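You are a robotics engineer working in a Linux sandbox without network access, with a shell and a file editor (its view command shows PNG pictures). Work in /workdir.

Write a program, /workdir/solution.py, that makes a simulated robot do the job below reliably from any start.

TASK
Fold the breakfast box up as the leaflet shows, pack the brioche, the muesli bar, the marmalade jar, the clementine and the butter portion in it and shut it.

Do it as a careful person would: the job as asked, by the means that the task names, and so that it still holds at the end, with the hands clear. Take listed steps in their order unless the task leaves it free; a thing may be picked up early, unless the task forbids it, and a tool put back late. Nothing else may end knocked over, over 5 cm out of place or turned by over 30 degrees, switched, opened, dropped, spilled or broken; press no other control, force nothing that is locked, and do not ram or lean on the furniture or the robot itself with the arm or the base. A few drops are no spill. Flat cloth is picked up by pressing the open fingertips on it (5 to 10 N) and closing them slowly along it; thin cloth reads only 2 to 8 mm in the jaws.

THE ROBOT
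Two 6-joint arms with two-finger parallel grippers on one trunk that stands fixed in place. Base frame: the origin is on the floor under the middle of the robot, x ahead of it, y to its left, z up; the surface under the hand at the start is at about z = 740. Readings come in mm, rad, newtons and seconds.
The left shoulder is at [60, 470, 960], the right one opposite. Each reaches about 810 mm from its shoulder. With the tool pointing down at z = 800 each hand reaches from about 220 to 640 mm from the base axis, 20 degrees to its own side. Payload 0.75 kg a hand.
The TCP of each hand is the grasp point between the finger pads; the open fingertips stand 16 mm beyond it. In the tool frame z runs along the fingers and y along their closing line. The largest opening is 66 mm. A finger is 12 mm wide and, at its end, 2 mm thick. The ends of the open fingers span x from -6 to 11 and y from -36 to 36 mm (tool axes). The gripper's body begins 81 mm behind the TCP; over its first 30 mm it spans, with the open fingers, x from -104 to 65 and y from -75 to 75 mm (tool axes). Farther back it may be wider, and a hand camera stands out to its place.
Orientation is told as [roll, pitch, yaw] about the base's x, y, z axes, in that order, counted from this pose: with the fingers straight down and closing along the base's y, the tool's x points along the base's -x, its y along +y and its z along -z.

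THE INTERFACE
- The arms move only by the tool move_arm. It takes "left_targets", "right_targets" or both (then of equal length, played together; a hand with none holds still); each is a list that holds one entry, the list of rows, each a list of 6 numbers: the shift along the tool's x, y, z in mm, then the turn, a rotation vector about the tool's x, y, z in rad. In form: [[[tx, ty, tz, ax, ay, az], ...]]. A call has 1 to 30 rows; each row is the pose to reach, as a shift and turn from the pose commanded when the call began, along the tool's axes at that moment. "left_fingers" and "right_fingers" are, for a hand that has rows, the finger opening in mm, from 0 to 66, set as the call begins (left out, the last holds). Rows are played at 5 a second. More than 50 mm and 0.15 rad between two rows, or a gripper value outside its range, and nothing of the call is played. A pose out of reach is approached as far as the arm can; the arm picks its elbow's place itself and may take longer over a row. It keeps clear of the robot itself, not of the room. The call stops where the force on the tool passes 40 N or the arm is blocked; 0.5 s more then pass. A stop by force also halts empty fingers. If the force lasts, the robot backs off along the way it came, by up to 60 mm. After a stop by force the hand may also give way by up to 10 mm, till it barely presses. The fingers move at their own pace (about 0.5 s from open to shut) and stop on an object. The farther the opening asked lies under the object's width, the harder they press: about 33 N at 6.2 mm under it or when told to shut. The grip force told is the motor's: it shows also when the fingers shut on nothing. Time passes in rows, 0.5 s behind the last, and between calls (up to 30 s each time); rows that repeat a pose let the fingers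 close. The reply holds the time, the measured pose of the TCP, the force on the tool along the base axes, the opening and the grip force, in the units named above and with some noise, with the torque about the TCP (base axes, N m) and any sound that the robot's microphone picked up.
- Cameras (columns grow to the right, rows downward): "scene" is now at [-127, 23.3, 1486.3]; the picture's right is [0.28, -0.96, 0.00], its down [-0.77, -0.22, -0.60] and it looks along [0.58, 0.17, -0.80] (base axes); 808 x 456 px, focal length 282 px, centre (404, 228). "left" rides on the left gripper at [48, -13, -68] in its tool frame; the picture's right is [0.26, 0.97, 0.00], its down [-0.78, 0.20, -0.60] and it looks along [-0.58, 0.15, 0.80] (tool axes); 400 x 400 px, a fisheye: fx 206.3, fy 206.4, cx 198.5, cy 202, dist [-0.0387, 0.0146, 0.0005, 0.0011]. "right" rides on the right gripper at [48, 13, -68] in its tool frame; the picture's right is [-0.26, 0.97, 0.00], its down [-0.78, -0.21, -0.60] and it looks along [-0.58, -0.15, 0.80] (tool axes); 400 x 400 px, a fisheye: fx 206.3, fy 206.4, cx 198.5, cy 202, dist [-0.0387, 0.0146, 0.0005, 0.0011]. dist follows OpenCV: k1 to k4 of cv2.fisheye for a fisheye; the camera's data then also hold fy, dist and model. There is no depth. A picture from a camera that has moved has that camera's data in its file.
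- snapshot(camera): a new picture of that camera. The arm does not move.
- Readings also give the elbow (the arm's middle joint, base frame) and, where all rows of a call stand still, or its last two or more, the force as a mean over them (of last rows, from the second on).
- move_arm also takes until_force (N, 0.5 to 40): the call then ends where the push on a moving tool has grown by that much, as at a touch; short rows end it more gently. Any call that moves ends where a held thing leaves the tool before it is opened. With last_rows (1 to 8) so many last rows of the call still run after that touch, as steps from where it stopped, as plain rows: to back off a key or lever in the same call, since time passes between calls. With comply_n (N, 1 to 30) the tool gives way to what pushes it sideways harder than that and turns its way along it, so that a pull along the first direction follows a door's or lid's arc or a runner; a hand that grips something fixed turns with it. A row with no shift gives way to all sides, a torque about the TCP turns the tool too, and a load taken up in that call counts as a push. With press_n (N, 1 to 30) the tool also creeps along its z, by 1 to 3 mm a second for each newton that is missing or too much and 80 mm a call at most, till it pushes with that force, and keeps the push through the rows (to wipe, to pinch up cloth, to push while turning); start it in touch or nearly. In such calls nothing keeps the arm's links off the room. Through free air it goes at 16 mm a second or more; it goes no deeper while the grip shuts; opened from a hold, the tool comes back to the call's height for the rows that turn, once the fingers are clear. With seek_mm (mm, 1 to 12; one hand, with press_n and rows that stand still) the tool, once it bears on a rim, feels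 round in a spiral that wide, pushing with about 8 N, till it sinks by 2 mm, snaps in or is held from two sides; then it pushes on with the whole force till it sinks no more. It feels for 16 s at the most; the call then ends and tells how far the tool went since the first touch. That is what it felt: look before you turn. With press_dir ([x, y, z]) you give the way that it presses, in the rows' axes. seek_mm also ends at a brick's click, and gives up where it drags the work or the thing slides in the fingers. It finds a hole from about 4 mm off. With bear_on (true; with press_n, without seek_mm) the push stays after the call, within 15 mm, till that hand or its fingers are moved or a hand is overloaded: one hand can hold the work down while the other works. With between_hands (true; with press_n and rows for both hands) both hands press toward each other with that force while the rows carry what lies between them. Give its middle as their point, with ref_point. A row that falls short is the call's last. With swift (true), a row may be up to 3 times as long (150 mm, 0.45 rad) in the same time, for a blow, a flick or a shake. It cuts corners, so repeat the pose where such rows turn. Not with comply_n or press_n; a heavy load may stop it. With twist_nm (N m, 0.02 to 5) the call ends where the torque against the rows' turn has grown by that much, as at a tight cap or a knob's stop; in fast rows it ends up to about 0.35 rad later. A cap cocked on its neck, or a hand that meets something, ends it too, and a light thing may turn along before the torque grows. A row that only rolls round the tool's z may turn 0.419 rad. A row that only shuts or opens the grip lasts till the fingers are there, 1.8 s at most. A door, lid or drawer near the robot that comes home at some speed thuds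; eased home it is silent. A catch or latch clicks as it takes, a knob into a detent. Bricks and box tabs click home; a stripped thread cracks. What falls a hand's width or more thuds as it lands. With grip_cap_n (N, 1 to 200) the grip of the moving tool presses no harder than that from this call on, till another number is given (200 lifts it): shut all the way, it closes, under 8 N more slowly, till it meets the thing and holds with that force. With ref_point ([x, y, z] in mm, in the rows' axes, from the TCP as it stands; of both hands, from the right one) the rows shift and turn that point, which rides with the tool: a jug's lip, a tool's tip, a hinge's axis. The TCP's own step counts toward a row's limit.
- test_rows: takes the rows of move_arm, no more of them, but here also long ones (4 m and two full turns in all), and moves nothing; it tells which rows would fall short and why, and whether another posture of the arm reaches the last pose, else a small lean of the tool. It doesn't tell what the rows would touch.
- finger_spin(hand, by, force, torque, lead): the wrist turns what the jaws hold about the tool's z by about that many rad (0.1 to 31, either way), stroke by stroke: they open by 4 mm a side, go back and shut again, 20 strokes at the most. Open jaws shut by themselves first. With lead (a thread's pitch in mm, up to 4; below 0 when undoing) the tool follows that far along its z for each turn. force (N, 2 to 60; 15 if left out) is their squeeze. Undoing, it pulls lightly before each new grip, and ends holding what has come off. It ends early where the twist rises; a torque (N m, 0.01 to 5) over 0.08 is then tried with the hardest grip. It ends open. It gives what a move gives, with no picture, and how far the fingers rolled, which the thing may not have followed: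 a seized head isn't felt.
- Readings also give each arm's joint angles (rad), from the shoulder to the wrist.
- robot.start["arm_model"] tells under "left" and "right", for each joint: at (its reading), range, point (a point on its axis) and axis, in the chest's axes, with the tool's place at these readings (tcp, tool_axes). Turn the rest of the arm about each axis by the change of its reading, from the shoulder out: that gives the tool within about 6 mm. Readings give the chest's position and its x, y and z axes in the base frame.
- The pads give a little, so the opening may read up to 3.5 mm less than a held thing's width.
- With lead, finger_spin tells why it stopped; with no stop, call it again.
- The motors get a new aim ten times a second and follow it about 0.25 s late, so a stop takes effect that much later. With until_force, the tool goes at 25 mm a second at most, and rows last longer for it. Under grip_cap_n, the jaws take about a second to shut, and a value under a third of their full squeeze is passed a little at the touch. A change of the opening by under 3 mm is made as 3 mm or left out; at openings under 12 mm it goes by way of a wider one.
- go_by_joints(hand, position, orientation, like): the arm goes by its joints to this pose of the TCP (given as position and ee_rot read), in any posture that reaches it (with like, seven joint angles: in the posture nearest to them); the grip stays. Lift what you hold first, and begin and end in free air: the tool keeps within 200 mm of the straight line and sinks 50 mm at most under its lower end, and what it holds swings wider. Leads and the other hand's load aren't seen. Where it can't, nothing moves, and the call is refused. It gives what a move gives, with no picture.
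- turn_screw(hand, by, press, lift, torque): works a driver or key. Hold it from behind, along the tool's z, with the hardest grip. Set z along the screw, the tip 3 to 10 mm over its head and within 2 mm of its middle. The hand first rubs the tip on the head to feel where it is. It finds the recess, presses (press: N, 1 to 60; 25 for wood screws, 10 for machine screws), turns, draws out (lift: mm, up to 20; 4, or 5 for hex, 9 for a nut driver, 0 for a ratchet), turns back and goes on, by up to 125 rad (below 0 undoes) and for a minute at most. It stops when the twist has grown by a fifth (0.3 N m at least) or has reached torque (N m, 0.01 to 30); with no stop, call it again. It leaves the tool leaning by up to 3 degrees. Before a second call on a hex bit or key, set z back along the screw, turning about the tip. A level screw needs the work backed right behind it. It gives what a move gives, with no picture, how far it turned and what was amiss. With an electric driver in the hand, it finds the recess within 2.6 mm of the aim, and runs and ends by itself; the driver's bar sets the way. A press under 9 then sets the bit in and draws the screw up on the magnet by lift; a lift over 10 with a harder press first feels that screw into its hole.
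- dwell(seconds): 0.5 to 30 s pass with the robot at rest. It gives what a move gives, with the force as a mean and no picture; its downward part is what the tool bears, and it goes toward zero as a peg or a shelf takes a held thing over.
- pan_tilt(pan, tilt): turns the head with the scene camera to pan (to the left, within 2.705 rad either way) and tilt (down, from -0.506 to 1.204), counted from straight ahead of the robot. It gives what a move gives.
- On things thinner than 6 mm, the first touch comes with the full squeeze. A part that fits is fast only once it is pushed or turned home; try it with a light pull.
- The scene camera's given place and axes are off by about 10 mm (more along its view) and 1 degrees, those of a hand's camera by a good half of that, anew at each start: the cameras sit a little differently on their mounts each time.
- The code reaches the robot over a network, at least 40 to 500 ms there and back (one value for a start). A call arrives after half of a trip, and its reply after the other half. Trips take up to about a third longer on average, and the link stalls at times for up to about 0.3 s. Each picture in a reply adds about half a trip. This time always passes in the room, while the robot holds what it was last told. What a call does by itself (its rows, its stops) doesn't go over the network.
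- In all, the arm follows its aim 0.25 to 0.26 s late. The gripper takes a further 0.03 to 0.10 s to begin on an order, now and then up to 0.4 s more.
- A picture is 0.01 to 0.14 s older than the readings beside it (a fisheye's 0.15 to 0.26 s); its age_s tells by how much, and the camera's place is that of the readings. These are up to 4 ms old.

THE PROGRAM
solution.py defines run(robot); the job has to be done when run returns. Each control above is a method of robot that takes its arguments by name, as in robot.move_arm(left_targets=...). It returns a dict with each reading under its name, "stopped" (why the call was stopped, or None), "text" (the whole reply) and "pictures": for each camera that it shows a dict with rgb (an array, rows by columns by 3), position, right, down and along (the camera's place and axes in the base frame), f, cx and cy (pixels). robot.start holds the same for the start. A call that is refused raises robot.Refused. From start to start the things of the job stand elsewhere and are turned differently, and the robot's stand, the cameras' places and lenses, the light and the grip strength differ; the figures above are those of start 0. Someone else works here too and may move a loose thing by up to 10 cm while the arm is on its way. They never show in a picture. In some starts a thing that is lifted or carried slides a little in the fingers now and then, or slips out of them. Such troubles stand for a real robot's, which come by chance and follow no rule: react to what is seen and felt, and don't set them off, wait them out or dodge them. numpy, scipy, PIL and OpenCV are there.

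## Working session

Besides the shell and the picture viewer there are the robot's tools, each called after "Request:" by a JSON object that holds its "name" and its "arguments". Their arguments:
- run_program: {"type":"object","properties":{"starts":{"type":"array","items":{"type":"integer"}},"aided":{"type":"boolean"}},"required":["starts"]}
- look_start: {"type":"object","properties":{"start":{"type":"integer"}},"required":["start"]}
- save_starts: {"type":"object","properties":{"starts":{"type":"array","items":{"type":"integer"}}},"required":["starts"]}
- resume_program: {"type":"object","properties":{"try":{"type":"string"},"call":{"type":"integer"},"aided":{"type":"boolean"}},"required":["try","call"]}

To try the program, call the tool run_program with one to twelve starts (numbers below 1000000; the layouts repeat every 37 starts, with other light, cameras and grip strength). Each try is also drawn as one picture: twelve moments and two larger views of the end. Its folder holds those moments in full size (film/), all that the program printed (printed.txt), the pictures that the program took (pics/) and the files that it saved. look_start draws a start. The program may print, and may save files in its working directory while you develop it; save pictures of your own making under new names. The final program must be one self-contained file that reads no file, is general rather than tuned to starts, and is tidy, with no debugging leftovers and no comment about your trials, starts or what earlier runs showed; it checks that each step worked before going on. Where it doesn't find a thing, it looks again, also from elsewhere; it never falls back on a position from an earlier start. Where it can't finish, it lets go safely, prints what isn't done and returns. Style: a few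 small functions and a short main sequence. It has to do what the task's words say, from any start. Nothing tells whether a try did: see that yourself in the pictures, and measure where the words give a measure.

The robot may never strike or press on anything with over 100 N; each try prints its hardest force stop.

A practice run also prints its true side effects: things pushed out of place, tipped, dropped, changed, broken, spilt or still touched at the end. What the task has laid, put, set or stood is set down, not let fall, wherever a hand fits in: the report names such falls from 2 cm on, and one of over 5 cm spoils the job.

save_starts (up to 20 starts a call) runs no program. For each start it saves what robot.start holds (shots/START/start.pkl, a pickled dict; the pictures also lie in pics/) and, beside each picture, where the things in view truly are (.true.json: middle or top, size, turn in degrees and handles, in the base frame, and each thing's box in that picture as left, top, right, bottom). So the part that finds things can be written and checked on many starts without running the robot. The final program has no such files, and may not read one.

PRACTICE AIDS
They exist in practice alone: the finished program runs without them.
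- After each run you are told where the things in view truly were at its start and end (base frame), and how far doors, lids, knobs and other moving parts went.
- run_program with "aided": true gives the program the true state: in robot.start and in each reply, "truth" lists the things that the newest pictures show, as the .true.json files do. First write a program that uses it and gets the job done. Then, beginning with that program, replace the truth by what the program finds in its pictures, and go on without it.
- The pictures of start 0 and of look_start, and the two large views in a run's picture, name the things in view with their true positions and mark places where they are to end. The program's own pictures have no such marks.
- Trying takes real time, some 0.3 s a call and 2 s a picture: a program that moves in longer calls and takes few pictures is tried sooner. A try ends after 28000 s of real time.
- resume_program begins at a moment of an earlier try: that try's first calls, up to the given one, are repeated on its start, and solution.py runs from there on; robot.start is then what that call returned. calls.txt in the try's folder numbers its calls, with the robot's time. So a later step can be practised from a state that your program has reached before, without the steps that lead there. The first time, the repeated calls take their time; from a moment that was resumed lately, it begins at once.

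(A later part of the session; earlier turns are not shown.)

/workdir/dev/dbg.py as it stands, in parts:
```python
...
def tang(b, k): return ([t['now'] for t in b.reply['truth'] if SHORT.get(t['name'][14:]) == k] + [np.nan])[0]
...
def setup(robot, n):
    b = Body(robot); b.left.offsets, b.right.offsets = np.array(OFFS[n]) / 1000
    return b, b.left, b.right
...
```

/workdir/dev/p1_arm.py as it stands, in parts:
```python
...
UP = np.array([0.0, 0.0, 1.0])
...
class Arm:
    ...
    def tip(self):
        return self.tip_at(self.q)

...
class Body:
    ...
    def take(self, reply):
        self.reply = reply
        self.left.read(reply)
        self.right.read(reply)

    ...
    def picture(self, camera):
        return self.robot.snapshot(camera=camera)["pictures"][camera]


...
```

```bash
cd /workdir && cat dev/p5_fold.py dev/p6_front.py dev/dbg.py dev/aid.py dev/e38.py dev/e39.py
```

```text
# ---------------------------------------------------------------- plans: paths of a hand, given the box

def outward(name):
    """The signs of x and y in the part of the blank where this panel's crease lies."""
    return np.sign(PANELS[name][1])


def turning(box, name, hand, angles):
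    return np.array([box.crease(name) @ bent(a) @ hand for a in angles])


def plan_lift_ear(ear):
    """One fingertip stands at the ear's crease, the other takes its end by the edge, and the hand rolls."""
    x, y = outward(ear)
    return lambda box: turning(box, ear, across((28, -25 * x * y, 0.5), 3), range(0, 53, 4))


def plan_raise_side(ear):
    """The lifted ear, taken across its width, is the lever that raises its side wall."""
    side, (x, y) = PANELS[ear][0], outward(ear)

    def plan(box):
        middle = apply(bent(box.angles[side]), (29.4, 0, 10))[0]
        return turning(box, side, across((middle, 123 * x * y, 5.5)), range(0, 57, 4))
    return plan


def plan_fold(name, hand, start, end):
    return lambda box: turning(box, name, hand, np.linspace(box.angles[name] if start is None else start, end, 25))


def plan_hold(name, hand):
    return lambda box: turning(box, name, hand, [box.angles[name]])


def plan_side(side):
    return plan_fold(side, gripping(39, -30, 180), 88, 143)


def plan_ear(ear):
    x, y = outward(ear)
    return plan_fold(ear, gripping(34, -40 * x * y, 90 * x * y), None, 132)


# ---------------------------------------------------------------- handling the box

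def arrive(job, arm, plan, opening, back=60, flip=None, look=True):
    """Brings a hand before the start of a plan, looks at the box from there and gives the path as it then is."""
    if flip is None:
        flip = FLIPS[np.argmax(job.room.eases(arm, plan(job.box)))]
    job.body.travel(arm, backed(plan(job.box)[0] @ flip, back), opening)
    if look:
        job.look(arm)
    return plan(job.box) @ flip


def take_panel(job, arm, plan, flip=None):
    """Grips a panel by its faces at the start of a plan and gives the path."""
    for _ in range(3):
        path = arrive(job, arm, plan, 32, flip=flip)
        job.body.move(arm, [backed(path[0], 30), path[0]], 12)
        job.body.grip(arm, 0, rows=1)
        if 1.0 < arm.opening < 14:
            return path
        let_go(job, arm)
    raise Trouble("the fingers find no card")


def let_go(job, arm, opening=26, back=60):
    job.body.move(arm, [arm.aim, arm.aim, backed(arm.aim, back)], 15, opening, grip_cap_n=200)


def place_box(job, tasks, handles):
    """Moves the box, by the best of these handles, to where the arms can do these tasks."""
    body, arm = job.body, job.body.right
    for _ in range(3):
        motion = job.room.best_frame(job.box, tasks + [(arm, handles[0][0])]) @ inv(job.box.frame)
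        if np.allclose(motion, np.eye(4)):
            return
        eases = [job.room.eases(arm, np.array([blend(T, motion @ T, t) for t in np.linspace(0, 1, 12)]))
                 for T in (plan(job.box)[0] for plan, _ in handles)]
        best = np.argmax([min(e.max(), 1) for e in eases])
        plan, take = handles[best]
        goal = motion @ job.box.frame
        hand = take(job, arm, plan, FLIPS[np.argmax(eases[best])])[0]
        body.move(arm, [raised(hand, 2), raised(goal @ inv(job.box.frame) @ hand, 2)], 10)
        job.box.frame = goal
        let_go(job, arm, min(66, arm.opening + 22))
        job.look(arm)


def lift_ear(job, ear):
    body, arm = job.body, job.body.right
    for attempt in range(5):
        path = arrive(job, arm, plan_lift_ear(ear), 66)
        crease = job.box.crease(ear)
        landing = pose(crease[:3, 0] * 3) @ path[0]
        body.move(arm, [raised(landing, 10)], free=True)
        body.move(arm, [landing, (landing, -4 * UP)], 4)
        path = raised(path, np.clip(arm.tip[2, 3] - landing[2, 3], -3, 4))
        press = -(13 + attempt % 2 * 3) * UP
        rocking = [pose(-crease[:3, 0]) @ turn(path[0, :3, 3], crease[:3, 1], -a * DEG) @ path[0] for a in np.linspace(0.5, 3, 9)]
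        body.move(arm, [(rocking[0], press)], 4)
        body.move(arm, [(T, press) for T in rocking], 4, 30, grip_cap_n=5); rp(body, 'pinch', arm)
        body.move(arm, [(T, press * min(1, 1.6 - i / 10)) for i, T in enumerate(path[1:])], 4); rp(body, 'roll', arm)
        job.box.angles[ear] = 24 if arm.opening > 40 else 3
        body.robot.dwell(seconds=2)
        body.move(arm, [raised(path[-1], z) for z in (6, 8, 10)] + [raised(path[-5], 60)], 15, 66, grip_cap_n=200)
        job.look(arm)
        if job.box.angles[ear] > 16:
            return
    raise Trouble(f"the {ear} doesn't come off the table")


def take_ear(job, arm, plan, flip=None):
    """Grips a lifted ear across its width at the start of a plan and gives the path."""
    for _ in range(3):
        path = arrive(job, arm, plan, 66, 70, flip)
        job.body.move(arm, [backed(path[0], 45), path[0]], 10)
        job.body.grip(arm, 30, 14, rows=4)
        if arm.opening > 36:
            return path
        let_go(job, arm, 66)
    raise Trouble("the fingers find no ear")


def overfold(job, arm, name, path, start, end, force=0.0, seconds=5):
    """Bends a held panel along the path, holds it there till the crease has set, and lets it spring back."""
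    normals = turning(job.box, name, np.eye(4), np.linspace(start, end, len(path)))[:, :3, 2]
    forces = force * np.clip(np.linspace(-1.5, 1, len(path)), 0, 1)[:, None] * normals
    job.body.move(arm, list(zip(path, forces)), 10)
    rp(job.body, 'over', arm); job.body.robot.dwell(seconds=seconds)
    job.box.angles[name] = rest = 0.62 * (end - 9)
    job.body.move(arm, list(path[max(0, round((rest - start) / (end - start) * (len(path) - 1))):][::-1]), 10)


def raise_side(job, side):
    body, arm = job.body, job.body.right
    ear = {"far": "far back ear", "near": "near front ear"}[side]
    tasks = [(arm, plan_lift_ear(ear)), (arm, plan_raise_side(ear)), (arm, plan_side(side))]
    if side == "near":
        place_box(job, tasks, side_handles("far"))
    lift_ear(job, ear)
    if side == "far":
        place_box(job, tasks[1:], [(plan_raise_side(ear), take_ear)])
    for _ in range(4):
        path = take_ear(job, arm, plan_raise_side(ear))
        body.move(arm, [(T, -3 * UP) for T in path], 6)
        body.robot.dwell(seconds=3)
        job.box.angles[side] = 0.62 * (job.box.angles[side] + 47)
        away = plan_raise_side(ear)(job.box.folded({side: 0}))[-1] @ pose((0, 0, -3))
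        away = pose(away[:3, 3] + 2 * UP, path[-1, :3, :3])
        body.move(arm, [away] * 4 + [backed(away, 45), backed(path[4], 80)], 12, 66, grip_cap_n=200)
        job.look(arm)
        if job.box.angles[side] > 42:
            break
    path = arrive(job, arm, plan_side(side), 44)
    start = pose(job.box.crease(side)[:3, :3] @ (28, 0, -15)) @ path[0]
    body.move(arm, [backed(start, 40), start], 12)
    body.move(arm, [blend(start, path[0], t) for t in np.linspace(0, 1, 7)], 12, 0, grip_cap_n=10)
    body.grip(arm, 0, rows=1); rp(body, 'shut', arm)
    overfold(job, arm, side, path, 88, 143, 13)
    let_go(job, arm)
    job.look(arm)


def side_handles(*sides):
    return [(plan_hold(side, gripping(38, 0, 180)), take_panel) for side in sides]


def fold_ears(job):
    arm = job.body.right
    ears = [name for name in PANELS if name.endswith(" ear")]
    place_box(job, [(arm, plan_ear(ear)) for ear in ears], side_handles("near", "far"))
    for ear in ears:
        path = take_panel(job, arm, plan_ear(ear))
        overfold(job, arm, ear, path, job.box.angles[ear], 132, seconds=4)
        let_go(job, arm)


# ---------------------------------------------------------------- the front wall

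def rocked(box, angle):
    """The box with its front lifted, while the end of its lid stays on the table."""
    return Box(box.frame @ turn(np.array([0, -388, 0]), (1, 0, 0), angle * DEG), box.angles)


def ploughing(box, angle):
    """The left hand and its force where one fingertip has turned the inner wall this far from flat."""
    over = max(0, angle - 90)
    if over:
        p = (0, 0, 58) + apply(bent(90 + over / 2), (6.9, 0, 0)) + apply(bent(angle), (37, 0, -1.5))
        force = (-np.interp(over, (0, 18, 90, 126), (2.5, 5, 3, 2)), 0, -np.interp(over, (0, 60, 126), (0, 5, 8)))
    else:
        p, force = apply(bent(angle), (103, 0, -1.5)), 2.5 * bent(max(angle, 45))[:3, 2]
    lean = np.interp(angle, (24, 90, 180, 216), (46, 42, 18, 4))
    hand = across(p + (0, 50, 0), lean, -np.interp(lean, (0, 15, 30, 45), (38, 33, 22, 5)))
    crease = box.crease("front")
    return crease @ hand @ pose((0, 22 * (angle > 80), 0)), crease[:3, :3] @ force


def plan_plough(box):
    return np.array([ploughing(box, angle)[0] for angle in range(24, 217, 6)])


def plan_steady(box):
    """The right hand rocks the box by its near side, sets it down and holds that side upright."""
    return np.array([rocked(box, rock).crease("near") @ bent(lean) @ gripping(38, 65, 195)
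                     for rock, lean in ((0, box.angles["near"]), (8, 72), (1, 76), (0, 91))])


def fold_front(job):
    body, left, right = job.body, job.body.left, job.body.right
    place_box(job, [(left, plan_plough), (right, plan_steady)], side_handles("far", "near"))
    steady = take_panel(job, right, plan_steady)
    body.move(right, steady[1:2], 10)
    flip = FLIPS[np.argmax(job.room.eases(left, plan_plough(job.box)))]
    under = arrive(job, left, plan_plough, 0, 50, flip, look=False)[0]
    body.move(left, [under], 10); body.picture('scene')
    body.move(right, steady[2:3], 6)
    for angles, opening in ((range(24, 79, 6), 0), (range(84, 145, 6), 44), (range(150, 187, 6), 44)):
        pushes = [(T @ flip, force) for T, force in (ploughing(job.box, a) for a in angles)]
        holds = [(steady[3], -7 * UP - force * (1, 1, 0)) for _, force in pushes]
        if angles[0] == 150: body.grip(left, 44, 5, 1)
        body.together({left: pushes, right: holds}, 5, {left: opening}); rp(body, 'roll', left)
    box = job.box
    let_go(job, right); rp(body, 'alone', left)
    path = take_panel(job, right, plan_fold("far", gripping(38, -10, 180), None, 92))
    body.move(right, [(T, -6 * UP) for T in path[4::5]]); rp(body, 'far', left); body.picture('scene')
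    for a in (198, 210, 222):
        T, f = ploughing(box, a); body.move(left, [(T @ flip, f)] * 3, 5); rp(body, a, left)
    R = job.box.crease("front")[:3, :3]
    body.move(left, [(pose(R @ (10, 0, -4) * t) @ T @ flip, R @ (-2, 0, -8 - 4 * t)) for t in np.linspace(0, 1, 6)], fingers=0, grip_cap_n=10); rp(body, 'closing', left)
    for cap in (10, 14, 20):
        body.grip(left, 0, cap, 8); rp(body, cap, left)
    b, L, R = body, left, right
    let_go(job, R)
    def at(z, u=82): return job.box.crease('front') @ across((-6, -u, z), -8) @ pose(R=rz(90 * DEG))
    flip = FLIPS[np.argmax(job.room.eases(R, np.array([at(100), at(63)])))]
    b.move(R, [raised(R.aim, 20), at(110, 130) @ flip, at(100) @ flip], fingers=8); job.look(R)
    b.move(R, [at(70) @ flip], 5, free=True)
    for f in (10, 20):
        b.move(R, [(at(63) @ flip, -UP * f)] * 4, 5); rp(b, f, R); print(L.opening)
    for w in (0, 13, 17, 30):
        b.grip(L, w, 5 + w * 5, rows=6); rp(b, w, L); print(L.opening)
    b.move(R, [at(100) @ flip], 10); job.look(R)

# ---- debugging aids
import pickle, json
np.set_printoptions(suppress=True, precision=1, linewidth=200)
SHORT = {'left side':'far','right side':'near','left front ear':'farFE','right front ear':'nearFE','left back ear':'farBE','right back ear':'nearBE','front wall':'front','wall top':'top','inner wall':'inner','back wall':'back','lid':'lid','left lid wing':'farW','right lid wing':'nearW','lid flap':'flap'}
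def tbox(truth):
    t = [t for t in truth if t['name'] == 'breakfast box'][0]
    B = pose((t['centre'][0], t['centre'][1], 740), rz((t['yaw'] - 180) * DEG))
    H = {SHORT[x['name'][14:]]: x for x in truth if x['name'][14:] in SHORT}
    P = [((0, 0), t['centre'])] + [(FLAT[k], x['centre']) for k, x in H.items() if k in FLAT and x['centre'][2] < 746]
    if len(P) > 2:
        f = lambda d: np.r_[np.concatenate([(apply(B @ pose((d[0], d[1], 0), rz(d[2] * DEG)), (*p, 0)) - c)[:2] for p, c in P]), d[2]]
        d = least_squares(f, np.zeros(3), loss='cauchy').x
        B = B @ pose((d[0], d[1], 0), rz(d[2] * DEG))
    return B
FLAT = dict(far=(130.5, 0), near=(-130.5, 0), front=(0, 125.6), back=(0, -125.6), lid=(0, -246.1), flap=(0, -362.7))
def tang(b, k): return ([t['now'] for t in b.reply['truth'] if SHORT.get(t['name'][14:]) == k] + [np.nan])[0]
_seen = {}
def tstate(truth):
    o = ''
    for t in truth or []:
        n = t['name'][14:]
        if t['name'] == 'breakfast box': o += f"box{[int(c) for c in t['centre']]} {(t['yaw'])%360-180:.0f} t{t['tilt']} "
        if n in SHORT and abs(t['now'] - _seen.get(n, 0)) > 1.5: _seen[n] = t['now']; o += f"{SHORT[n]}={t['now']:.0f} "
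    return o
def say(b, tag, arm, B):
    r = b.reply; x = [l for l in r['text'].split('\n') if not l.startswith(('left_', 'right_', 'chest', 'head', 'time_s', 'left joints', 'right joints', 'stops so'))]
    print(f"{tag:8s} tip{apply(inv(B), arm.tip[:3, 3])} aim{apply(inv(B), arm.aim[:3, 3])} F{(B[:3,:3].T @ arm.force).round(0)} o{arm.opening} g{r[arm.name + '_finger_force']} | {tstate(r.get('truth'))}", *x)
def felt(a):
    e = a.joints(a.told) - a.q - a.lead(a.goal); w = 1 / np.array([3, 20, 10, 4, 4, 4])
    A = np.array([a.strain_for(a.q, f) for f in np.eye(3)]).T
    return np.linalg.lstsq(A * w[:, None], e * w, rcond=None)[0]
OFFS = {12: ([-33.8, -2.0, -6.0, 65.3, 43.7, -36.2], [-6.7, -14.1, 17.2, 44.0, -31.2, -35.6]), 26: ([11.8,12.7,-10.5,-54.2,12.2,-47.0], [-7.0,1.6,-10.9,19.2,18.9,-8.0])}
def setup(robot, n):
    b = Body(robot); b.left.offsets, b.right.offsets = np.array(OFFS[n]) / 1000
    return b, b.left, b.right
_play = Body.play
def _play2(self, *a, **k):
    ok = _play(self, *a, **k)
    if not ok: print('  !!', *[l[:160] for l in self.reply['text'].split('\n') if 'reach' in l or 'stopped' in l])
    return ok
Body.play = _play2
LONG = dict(farFE='far front ear', nearFE='near front ear', farBE='far back ear', nearBE='near back ear', farW='far wing', nearW='near wing')
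_ang = {}; _last = [None]
def truebox(b, look=None):
    tr = b.robot.snapshot(camera=look)['truth'] if look else b.reply['truth']
    _last[0] = tr
    for t in tr:
        k = SHORT.get(t['name'][14:])
        if k: _ang[LONG.get(k, k)] = t['now']
    return Box(tbox(tr), {**dict.fromkeys(PANELS, 0.0), **_ang})
def rp(b, tag, arm):
    e = arm.tip[:3, 3] - arm.aim[:3, 3]
    snd = [l for l in b.reply['text'].split('\n') if 'sound' in l or 'click' in l]
    print(tag, f"e{e.round().astype(int)} F{arm.force.round().astype(int)} o{arm.opening:.0f}", tstate(b.reply.get('truth')), *snd)

import time
class Job:
    def __init__(self, robot, n, angles=None):
        self.body, L, R = setup(robot, n)
        _ang.update(angles or {})
        self.room = Room(pose(({26: 690, 12: 600}[n], -200, 740)), pose((225, 0, 740)), -720)
        self.box = truebox(self.body, 'scene')
        class F: pass
        f = F(); f.frame, f.size = pose((420, FOODY + 30, 760)), np.array([400, 60, 40.]); self.room.food['x'] = f
    def look(self, arm):
        self.box = truebox(self.body, arm.name); print('  look', tstate(_last[0]))
_best = Room.best_frame
def _best2(self, box, tasks):
    t = time.time(); F = _best(self, box, tasks); B = Box(F, box.angles)
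    print('frame', F[:2, 3].round(), round(np.arctan2(F[1, 0], F[0, 0]) / DEG), 'foot %.1f' % self.footing(box, F[None])[0], [float(round(self.ease(a, p(B)), 1)) for a, p in tasks], '%.0fs' % (time.time() - t))
    return F
Room.best_frame = _best2
FOODY = 0
def adopt(arm, T, force):
    T = T @ max(FLIPS, key=lambda f: (T @ f)[:3, 0] @ arm.tip[:3, 0])
    q = arm.joints_for(T); arm.rows([(q, arm.strain_for(q, force))]); return T
FOODY = 40
def run(robot):
    job = Job(robot, 26, {'far': 84, 'near': 86, 'far front ear': 75, 'near front ear': 75, 'far back ear': 71, 'near back ear': 64})
    fold_front(job)
FOODY = 40
def run(robot):
    job = Job(robot, 26, {'far': 87, 'near': 85, 'far front ear': 90, 'near front ear': 90, 'far back ear': 71, 'near back ear': 64})
    b = job.body; L, R = b.left, b.right
    let_go(job, R); job.look(R)
    def at(z, u=75, x=-5): return job.box.crease('front') @ across((x, -u, z), -33) @ pose(R=rz(90 * DEG))
    print(job.room.eases(R, np.array([at(100), at(63)])))
    flip = max(FLIPS, key=lambda f: (at(0) @ f)[2, 0])
    b.travel(R, at(120, 100, -90) @ flip, 10); b.move(R, [at(100) @ flip]); job.look(R)
    b.move(R, [at(80) @ flip], 5, free=True)
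    for f in (10, 20):
        b.move(R, [(at(65) @ flip, -UP * f)] * 4, 5); rp(b, f, R); print(L.opening)
    for w in (0, 13, 17, 30):
        b.grip(L, w, 5 + w * 5, rows=6); rp(b, w, L); print(L.opening)
    b.move(R, [at(100) @ flip], 10); job.look(R)
```

```bash
cd /workdir && ls runs/070_start26 runs/070_start26/film runs/070_start26/pics && cat runs/070_start26/printed.txt && tail -25 runs/070_start26/calls.txt | cut -c1-200
```

```text
runs/070_start26:
calls.txt
film
film.png
pics
printed.txt
solution.py

runs/070_start26/film:
00_544s.png
01_544s.png
02_544s.png
03_547s.png
04_547s.png
05_547s.png
06_547s.png
07_547s.png
08_547s.png
09_572s.png
10_572s.png
11_572s.png

runs/070_start26/pics:
258_scene.json
258_scene.png
260_right.json
260_right.png
263_right.json
263_right.png
272_right.json
272_right.png
  look box[355, -202, 743] -4 t1 inner=120 front=90 top=59 nearFE=90 near=92 nearBE=64 far=90 farBE=71 
[3.2 3.2]
  look box[355, -202, 743] -4 t1 
10 e[-4  0 -2] F[-4 -2 17] o9 box[355, -202, 745] -4 t2 back=-2 
8.3
20 e[-4  0 -2] F[ 1  1 27] o9 box[356, -202, 745] -4 t2 
8.3
0 e[1 0 1] F[-5 16 -5] o9 box[356, -202, 745] -4 t2 inner=112 top=68 
9.0
13 e[ 0 -3  1] F[ 2 -1  0] o14 box[356, -203, 742] -4 t0 top=75 inner=96 back=-0 
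14.0
17 e[-2 -3  1] F[ 1 -2 -3] o17 box[356, -203, 742] -4 t0 
16.9
30 e[-2 -4  4] F[-3  7 -2] o30 box[356, -203, 742] -4 t0 
29.9
  look box[356, -200, 742] -4 t0 inner=90 top=58 front=87 near=90 
197 529.0 s move_arm
198 530.7 s move_arm
199 532.2 s move_arm
200 533.8 s move_arm
201 534.0 s snapshot
202 536.5 s move_arm
203 539.4 s move_arm
204 541.7 s move_arm
205 544.0 s move_arm
206 546.4 s move_arm
207 546.6 s snapshot
208 549.5 s move_arm
209 549.7 s snapshot
210 555.3 s move_arm
211 556.8 s move_arm
212 557.1 s snapshot
213 558.9 s move_arm
214 560.9 s move_arm
215 562.4 s move_arm
216 564.4 s move_arm
217 566.3 s move_arm
218 568.3 s move_arm
219 570.2 s move_arm
220 571.8 s move_arm
221 572.0 s snapshot
```

View /workdir/runs/070_start26/film.png

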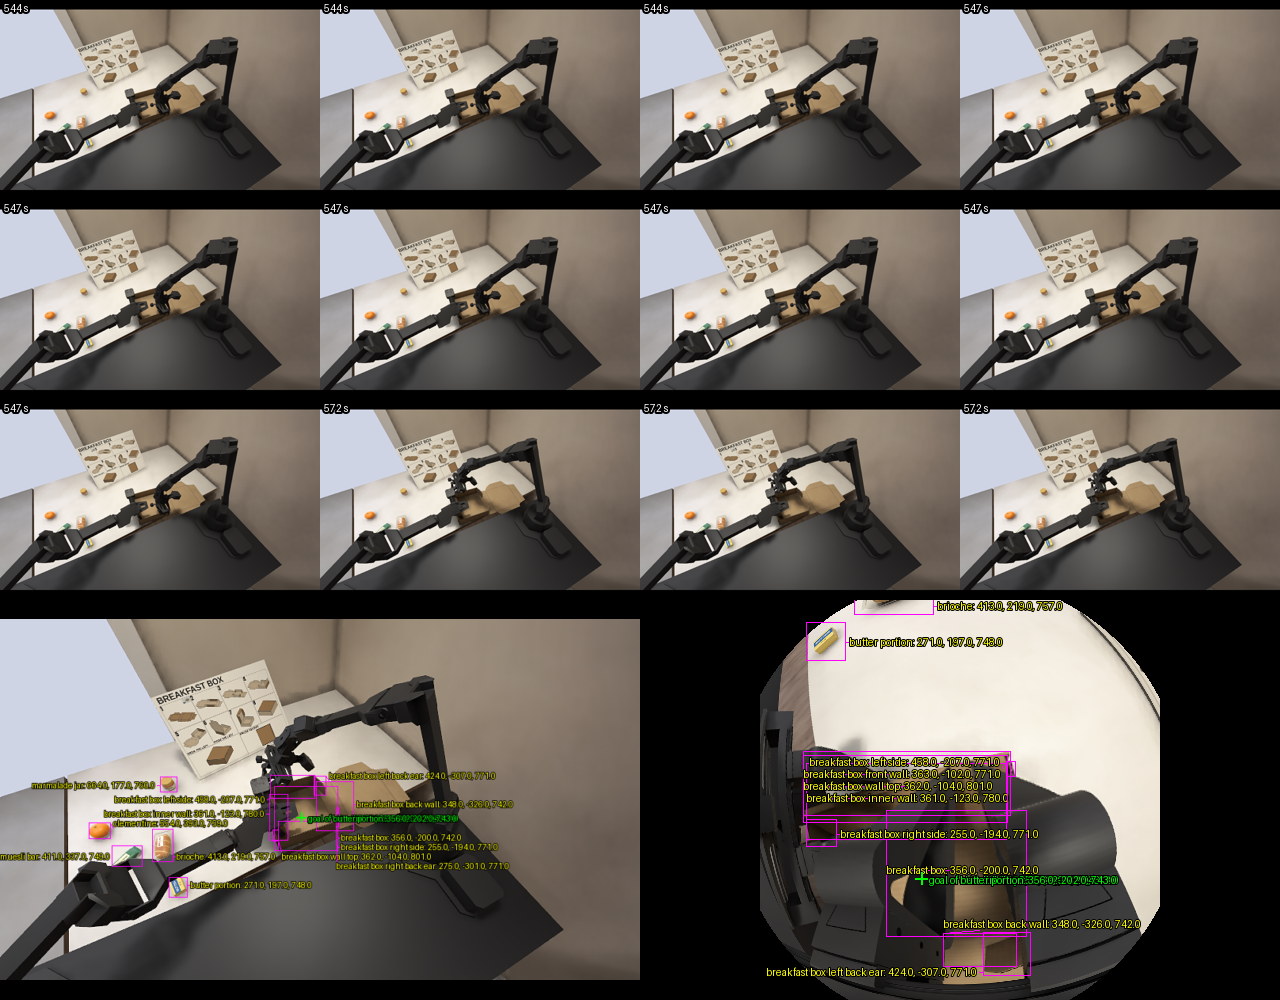

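```bash
cd /workdir && cat > dev/e40.py <<'EOF'
def run(robot):
    b, L, R = setup(robot, 26)
    def g(w, cap, n=8):
        b.take(robot.move_arm(left_targets=[[[0]*6]*n], left_fingers=w, grip_cap_n=cap))
        print(w, cap, L.opening, [round(tang(b, k), 1) for k in ('front', 'top', 'inner')], R.force.round(), *[l for l in b.reply['text'].split('\n') if 'sound' in l or 'click' in l])
    for cap in (3, 5, 7, 7, 10, 10, 14, 20, 30, 14, 7, 5, 4, 3, 2, 1):
        g(0, cap)
    g(14, 5); g(30, 5)
EOF
./mk dev/e40.py
```

```text
(no output)
```

Request:
{"name": "resume_program", "arguments": {"try": "070_start26", "call": 217, "aided": true}}

```text
start 26: the program ran to its end; ended at 610 s after 18 calls; force stops 0; side effects: bb box roll is still touched; picture: runs/071_start26/film.png
truly, at the start (base frame, mm): breakfast box middle [423.0, -117.0, 741.0], turned 168.0 degrees; brioche middle [413.0, 219.0, 757.0], turned -7.0 degrees; breakfast box inside top [422.0, -119.0, 743.0], turned 168.0 degrees; muesli bar middle [411.0, 337.0, 749.0], turned 127.0 degrees; marmalade jar middle [664.0, 177.0, 760.0], turned 74.0 degrees; clementine middle [554.0, 393.0, 759.0], turned 70.0 degrees; butter portion middle [271.0, 197.0, 748.0], turned 11.0 degrees; breakfast box right side middle [295.0, -90.0, 741.0], turned to 0.0 degrees (shut 90.0, open 0.0); breakfast box right front ear middle [320.0, 30.0, 741.0], turned to -0.0 degrees (shut 90.0, open 0.0); breakfast box right back ear middle [270.0, -210.0, 741.0], turned to 0.0 degrees (shut 90.0, open 0.0); breakfast box front wall middle [449.0, 6.0, 741.0], turned to -0.0 degrees (shut 90.0, open 0.0); breakfast box wall top middle [455.0, 38.0, 741.0], turned to -0.0 degrees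 (shut 90.0, open 0.0); breakfast box back wall middle [397.0, -240.0, 741.0], turned to -0.0 degrees (shut 90.0, open 0.0); breakfast box inner wall middle [462.0, 69.0, 741.0], turned to -0.0 degrees (shut 90.0, open 0.0); breakfast box right lid wing middle [254.0, -337.0, 741.0], turned to 0.0 degrees (shut 90.0, open 0.0); breakfast box left side middle [551.0, -144.0, 741.0], turned to 0.0 degrees (shut 90.0, open 0.0)
truly, at the end (base frame, mm): breakfast box middle [358.0, -204.0, 742.0], turned 177.0 degrees; brioche middle [413.0, 219.0, 757.0], turned -7.0 degrees; breakfast box inside top [358.0, -205.0, 743.0], turned 177.0 degrees; muesli bar middle [411.0, 337.0, 749.0], turned 127.0 degrees; marmalade jar middle [664.0, 177.0, 760.0], turned 74.0 degrees; clementine middle [554.0, 393.0, 759.0], turned 70.0 degrees; butter portion middle [271.0, 197.0, 748.0], turned 11.0 degrees; breakfast box wall top middle [363.0, -110.0, 801.0], turned to 74.3 degrees (shut 90.0, open 0.0); breakfast box inner wall middle [362.0, -117.0, 773.0], turned to 97.2 degrees (shut 90.0, open 0.0); breakfast box front wall middle [363.0, -107.0, 771.0], turned to 89.2 degrees (shut 90.0, open 0.0); breakfast box right front ear middle [291.0, -106.0, 770.0], turned to 89.6 degrees (shut 90.0, open 0.0); breakfast box left side middle [459.0, -209.0, 771.0], turned to 89.6 degrees (shut 90.0, open 0.0); breakfast box right side middle [257.0, -198.0, 771.0], turned to 90.6 degrees (shut 90.0, open 0.0); breakfast box left back ear middle [426.0, -310.0, 771.0], turned to 70.9 degrees (shut 90.0, open 0.0); breakfast box right back ear middle [278.0, -305.0, 770.0], turned to 64.3 degrees (shut 90.0, open 0.0); breakfast box back wall middle [351.0, -329.0, 742.0], turned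 to -0.0 degrees (shut 90.0, open 0.0)
truly, parts that move: breakfast box right side turns from 90 (shut) to 0 (open) degrees: 0 at the start, 0 to 91.5 on the way, 90.6 at the end; breakfast box right front ear turns from 90 (shut) to 0 (open) degrees: -0 at the start, -0 to 90 on the way, 89.6 at the end; breakfast box right back ear turns from 90 (shut) to 0 (open) degrees: 0 at the start, 0 to 64.3 on the way, 64.3 at the end; breakfast box front wall turns from 90 (shut) to 0 (open) degrees: -0 at the start, -0 to 90.5 on the way, 89.2 at the end; breakfast box wall top turns from 90 (shut) to 0 (open) degrees: -0 at the start, -0 to 75.2 on the way, 74.3 at the end; breakfast box back wall turns from 90 (shut) to 0 (open) degrees: -0 at the start, -2.4 to -0 on the way, -0 at the end; breakfast box inner wall turns from 90 (shut) to 0 (open) degrees: -0 at the start, -0 to 121.6 on the way, 97.2 at the end; breakfast box right lid wing turns from 90 (shut) to 0 (open) degrees: 0 at the start, 0 to 0 on the way, 0 at the end
0 3 14.4 [89.2, 75.2, 95.7] [ 0. -1. 24.]
0 5 14.0 [89.2, 75.2, 95.7] [-1. -2. 24.]
0 7 14.0 [89.2, 75.2, 95.7] [-1. -2. 24.]
0 7 14.0 [89.2, 75.2, 95.8] [-1. -1. 23.]
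0 10 13.7 [89.2, 75.1, 95.9] [-0. -1. 24.]
0 10 13.7 [89.2, 75.0, 96.0] [ 0. -1. 25.]
0 14 13.3 [89.2, 74.8, 96.3] [-1. -2. 25.]
0 20 13.0 [89.2, 74.5, 97.0] [-0. -1. 26.]
0 30 13.0 [89.2, 74.2, 97.5] [-1. -2. 28.]
0 14 13.0 [89.3, 73.9, 97.9] [-1. -2. 27.]
0 7 13.3 [89.3, 73.8, 98.1] [-0. -1. 26.]
0 5 13.3 [89.3, 73.8, 98.1] [ 1.  0. 25.]
0 4 13.3 [89.3, 73.8, 98.1] [-1.  0. 24.]
0 3 13.7 [89.3, 73.8, 98.1] [-0. -0. 24.]
0 2 13.7 [89.3, 73.8, 98.1] [ 0. -1. 23.]
0 1 13.7 [89.3, 73.8, 98.1] [-1. -1. 23.]
14 5 13.7 [89.2, 74.0, 97.7] [ 0. -2. 25.]
30 5 29.9 [89.2, 74.3, 97.2] [-2. -1. 23.]
```

```bash
cd /workdir && sed -i 's/for cap in (3, 5.*/for cap in (5, 5, 5, 4, 4, 3, 3, 2, 2, 1, 1):/' dev/e40.py && cat >> dev/e40.py <<'EOF'
    b.take(robot.move_arm(right_targets=[[[0,0,-8*i,0,0,0] for i in range(1,10)]])); g(30, 5)
EOF
./mk dev/e40.py
```

```text
(no output)
```

Request:
{"name": "resume_program", "arguments": {"try": "070_start26", "call": 216, "aided": true}}

```text
start 26: the program ran to its end; ended at 601 s after 15 calls; force stops 0; side effects: bb box inner is still touched; picture: runs/072_start26/film.png
truly, at the start (base frame, mm): breakfast box middle [423.0, -117.0, 741.0], turned 168.0 degrees; brioche middle [413.0, 219.0, 757.0], turned -7.0 degrees; breakfast box inside top [422.0, -119.0, 743.0], turned 168.0 degrees; muesli bar middle [411.0, 337.0, 749.0], turned 127.0 degrees; marmalade jar middle [664.0, 177.0, 760.0], turned 74.0 degrees; clementine middle [554.0, 393.0, 759.0], turned 70.0 degrees; butter portion middle [271.0, 197.0, 748.0], turned 11.0 degrees; breakfast box right side middle [295.0, -90.0, 741.0], turned to 0.0 degrees (shut 90.0, open 0.0); breakfast box right front ear middle [320.0, 30.0,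 741.0], turned to -0.0 degrees (shut 90.0, open 0.0); breakfast box right back ear middle [270.0, -210.0, 741.0], turned to 0.0 degrees (shut 90.0, open 0.0); breakfast box front wall middle [449.0, 6.0, 741.0], turned to -0.0 degrees (shut 90.0, open 0.0); breakfast box wall top middle [455.0, 38.0, 741.0], turned to -0.0 degrees (shut 90.0, open 0.0); breakfast box back wall middle [397.0, -240.0, 741.0], turned to -0.0 degrees (shut 90.0, open 0.0); breakfast box inner wall middle [462.0, 69.0, 741.0], turned to -0.0 degrees (shut 90.0, open 0.0); breakfast box right lid wing middle [254.0, -337.0, 741.0], turned to 0.0 degrees (shut 90.0, open 0.0); breakfast box left side middle [551.0, -144.0, 741.0], turned to 0.0 degrees (shut 90.0, open 0.0)
truly, at the end (base frame, mm): breakfast box middle [358.0, -200.0, 742.0], turned 177.0 degrees; brioche middle [413.0, 219.0, 757.0], turned -7.0 degrees; breakfast box inside top [358.0, -202.0, 743.0], turned 177.0 degrees; muesli bar middle [411.0, 337.0, 749.0], turned 127.0 degrees; marmalade jar middle [664.0, 177.0, 760.0], turned 74.0 degrees; clementine middle [554.0, 393.0, 759.0], turned 70.0 degrees; butter portion middle [271.0, 197.0, 748.0], turned 11.0 degrees; breakfast box inner wall middle [362.0, -122.0, 780.0], turned to 96.9 degrees (shut 90.0, open 0.0); breakfast box wall top middle [363.0, -104.0, 802.0], turned to 52.3 degrees (shut 90.0, open 0.0); breakfast box front wall middle [363.0, -102.0, 771.0], turned to 87.3 degrees (shut 90.0, open 0.0); breakfast box right front ear middle [291.0, -103.0, 771.0], turned to 89.5 degrees (shut 90.0, open 0.0); breakfast box left side middle [460.0, -205.0, 771.0], turned to 89.5 degrees (shut 90.0, open 0.0); breakfast box right side middle [257.0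, -195.0, 771.0], turned to 89.9 degrees (shut 90.0, open 0.0); breakfast box left back ear middle [427.0, -307.0, 771.0], turned to 70.9 degrees (shut 90.0, open 0.0); breakfast box back wall middle [351.0, -326.0, 742.0], turned to -0.0 degrees (shut 90.0, open 0.0); breakfast box right back ear middle [278.0, -302.0, 771.0], turned to 64.3 degrees (shut 90.0, open 0.0)
truly, parts that move: breakfast box right side turns from 90 (shut) to 0 (open) degrees: 0 at the start, 0 to 91.5 on the way, 89.9 at the end; breakfast box right front ear turns from 90 (shut) to 0 (open) degrees: -0 at the start, -0 to 90 on the way, 89.5 at the end; breakfast box right back ear turns from 90 (shut) to 0 (open) degrees: 0 at the start, 0 to 64.3 on the way, 64.3 at the end; breakfast box front wall turns from 90 (shut) to 0 (open) degrees: -0 at the start, -0 to 90.5 on the way, 87.3 at the end; breakfast box wall top turns from 90 (shut) to 0 (open) degrees: -0 at the start, -0 to 70.9 on the way, 52.3 at the end; breakfast box back wall turns from 90 (shut) to 0 (open) degrees: -0 at the start, -2.4 to -0 on the way, -0 at the end; breakfast box inner wall turns from 90 (shut) to 0 (open) degrees: -0 at the start, -0 to 121.6 on the way, 96.9 at the end; breakfast box right lid wing turns from 90 (shut) to 0 (open) degrees: 0 at the start, 0 to 0 on the way, 0 at the end
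0 5 9.0 [90.0, 68.9, 111.1] [ 1. -0. 24.]
0 5 9.0 [90.0, 69.0, 111.0] [-0. -1. 24.]
0 5 9.0 [90.0, 69.1, 110.9] [ 0. -2. 25.]
0 4 9.7 [89.9, 69.9, 109.0] [ 0. -2. 25.]
0 4 9.7 [89.9, 70.0, 108.9] [ 0. -2. 23.]
0 3 9.7 [89.9, 70.0, 108.9] [ 1. -1. 24.]
0 3 9.7 [89.9, 70.0, 108.9] [-0. -0. 23.]
0 2 10.1 [89.9, 70.3, 108.6] [ 0. -1. 24.]
0 2 10.1 [89.9, 70.5, 108.4] [ 1. -2. 24.]
0 1 10.1 [89.9, 70.6, 108.3] [ 0. -1. 25.]
0 1 10.1 [89.9, 70.7, 108.3] [-0. -1. 24.]
14 5 14.4 [89.8, 70.8, 108.1] [ 1. -1. 22.]
30 5 30.2 [89.8, 70.9, 108.0] [ 1.  0. 22.]
30 5 30.6 [87.3, 52.3, 96.9] [ 6.  4. -5.]
```

```bash
cd /workdir && tail -5 runs/072_start26/calls.txt; cat > dev/e40.py <<'EOF'
def run(robot):
    b, L, R = setup(robot, 26)
    def show(*tag):
        print(*tag, L.opening, [round(tang(b, k), 1) for k in ('front', 'top', 'inner')], R.force.round(), R.tip[:3, 3], *[l for l in b.reply['text'].split('\n') if 'sound' in l or 'click' in l or 'stopped' in l])
    def push(d):
        d = R.reading[:3, :3].T @ d
        b.take(robot.move_arm(right_targets=[[[*map(float, d), 0, 0, 0]] * 5])); show('push')
    b.picture('right'); b.picture('left')
    for dz in (-4, -4, -4, -4, -4, -4, 8, 8, 8, 8, 8, 8):
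        push(UP * dz)
        if b.reply['stopped']: break
EOF
./mk dev/e40.py
```

```text
227 590.7 s move_arm
228 593.0 s move_arm
229 595.6 s move_arm
230 598.1 s move_arm
231 600.5 s move_arm
```

Request:
{"name": "resume_program", "arguments": {"try": "072_start26", "call": 229, "aided": true}}

```text
start 26: the program ran to its end; ended at 606 s after 8 calls; force stops 1, the hardest at 40 N; side effects: bb box roll is still touched; bb box does not stay where it was left; picture: runs/073_start26/film.png
truly, at the start (base frame, mm): breakfast box middle [423.0, -117.0, 741.0], turned 168.0 degrees; brioche middle [413.0, 219.0, 757.0], turned -7.0 degrees; breakfast box inside top [422.0, -119.0, 743.0], turned 168.0 degrees; muesli bar middle [411.0, 337.0, 749.0], turned 127.0 degrees; marmalade jar middle [664.0, 177.0, 760.0], turned 74.0 degrees; clementine middle [554.0, 393.0, 759.0], turned 70.0 degrees; butter portion middle [271.0, 197.0, 748.0], turned 11.0 degrees; breakfast box right side middle [295.0, -90.0, 741.0], turned to 0.0 degrees (shut 90.0, open 0.0); breakfast box right front ear middle [320.0, 30.0, 741.0], turned to -0.0 degrees (shut 90.0, open 0.0); breakfast box right back ear middle [270.0, -210.0, 741.0], turned to 0.0 degrees (shut 90.0, open 0.0); breakfast box front wall middle [449.0, 6.0, 741.0], turned to -0.0 degrees (shut 90.0, open 0.0); breakfast box wall top middle [455.0, 38.0, 741.0], turned to -0.0 degrees (shut 90.0, open 0.0); breakfast box back wall middle [397.0, -240.0, 741.0], turned to -0.0 degrees (shut 90.0, open 0.0); breakfast box inner wall middle [462.0, 69.0, 741.0], turned to -0.0 degrees (shut 90.0, open 0.0); breakfast box right lid wing middle [254.0, -337.0, 741.0], turned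 to 0.0 degrees (shut 90.0, open 0.0); breakfast box left side middle [551.0, -144.0, 741.0], turned to 0.0 degrees (shut 90.0, open 0.0)
truly, at the end (base frame, mm): breakfast box middle [359.0, -202.0, 754.0], turned 177.0 degrees; brioche middle [413.0, 219.0, 757.0], turned -7.0 degrees; breakfast box inside top [359.0, -203.0, 756.0], turned 177.0 degrees; muesli bar middle [411.0, 337.0, 749.0], turned 127.0 degrees; marmalade jar middle [664.0, 177.0, 760.0], turned 74.0 degrees; clementine middle [554.0, 393.0, 759.0], turned 70.0 degrees; butter portion middle [271.0, 197.0, 748.0], turned 11.0 degrees; breakfast box wall top middle [364.0, -101.0, 799.0], turned to 95.0 degrees (shut 90.0, open 0.0); breakfast box inner wall middle [364.0, -108.0, 771.0], turned to 85.4 degrees (shut 90.0, open 0.0); breakfast box front wall middle [364.0, -102.0, 770.0], turned to 89.6 degrees (shut 90.0, open 0.0); breakfast box right front ear middle [293.0, -102.0, 770.0], turned to 89.6 degrees (shut 90.0, open 0.0); breakfast box left side middle [461.0, -203.0, 783.0], turned to 89.8 degrees (shut 90.0, open 0.0); breakfast box right side middle [259.0, -193.0, 783.0], turned to 91.3 degrees (shut 90.0, open 0.0); breakfast box left back ear middle [428.0, -303.0, 797.0], turned to 70.9 degrees (shut 90.0, open 0.0); breakfast box right back ear middle [280.0, -299.0, 796.0], turned to 64.3 degrees (shut 90.0, open 0.0); breakfast box back wall middle [353.0, -326.0, 769.0], turned to -2.7 degrees (shut 90.0, open 0.0)
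truly, parts that move: breakfast box right side turns from 90 (shut) to 0 (open) degrees: 0 at the start, 0 to 91.5 on the way, 91.3 at the end; breakfast box right front ear turns from 90 (shut) to 0 (open) degrees: -0 at the start, -0 to 89.6 on the way, 89.6 at the end; breakfast box right back ear turns from 90 (shut) to 0 (open) degrees: 0 at the start, 0 to 64.3 on the way, 64.3 at the end; breakfast box front wall turns from 90 (shut) to 0 (open) degrees: -0 at the start, -0 to 90 on the way, 89.6 at the end; breakfast box wall top turns from 90 (shut) to 0 (open) degrees: -0 at the start, -0 to 95 on the way, 95 at the end; breakfast box back wall turns from 90 (shut) to 0 (open) degrees: -0 at the start, -2.7 to -0 on the way, -2.7 at the end; breakfast box inner wall turns from 90 (shut) to 0 (open) degrees: -0 at the start, -0 to 111.1 on the way, 85.4 at the end; breakfast box right lid wing turns from 90 (shut) to 0 (open) degrees: 0 at the start, 0 to 0 on the way, 0 at the end
push 30.2 [89.8, 71.4, 107.5] [-2. -2. 26.] [ 434.1 -117.7  803.2]
push 30.2 [89.7, 72.0, 107.0] [-4. -3. 30.] [ 434.5 -116.7  803.2]
push 30.2 [89.5, 87.7, 92.3] [-6. -5. 33.] [ 434.5 -116.2  801.6] heard: click, click
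push 30.2 [89.5, 93.8, 86.6] [-6. -4. 35.] [ 434.8 -113.8  801. ]
push 30.2 [89.6, 94.9, 85.5] [-8. -5. 38.] [ 435.1 -111.4  800.6]
push 30.2 [89.6, 95.0, 85.4] [-2. -1.  4.] [ 434.6 -109.4  801. ] stopped in row 2 (right hand): the force on the tool passed its limit at 40 N (the readings are from after the stop); the commanded pose is now the measured one
```

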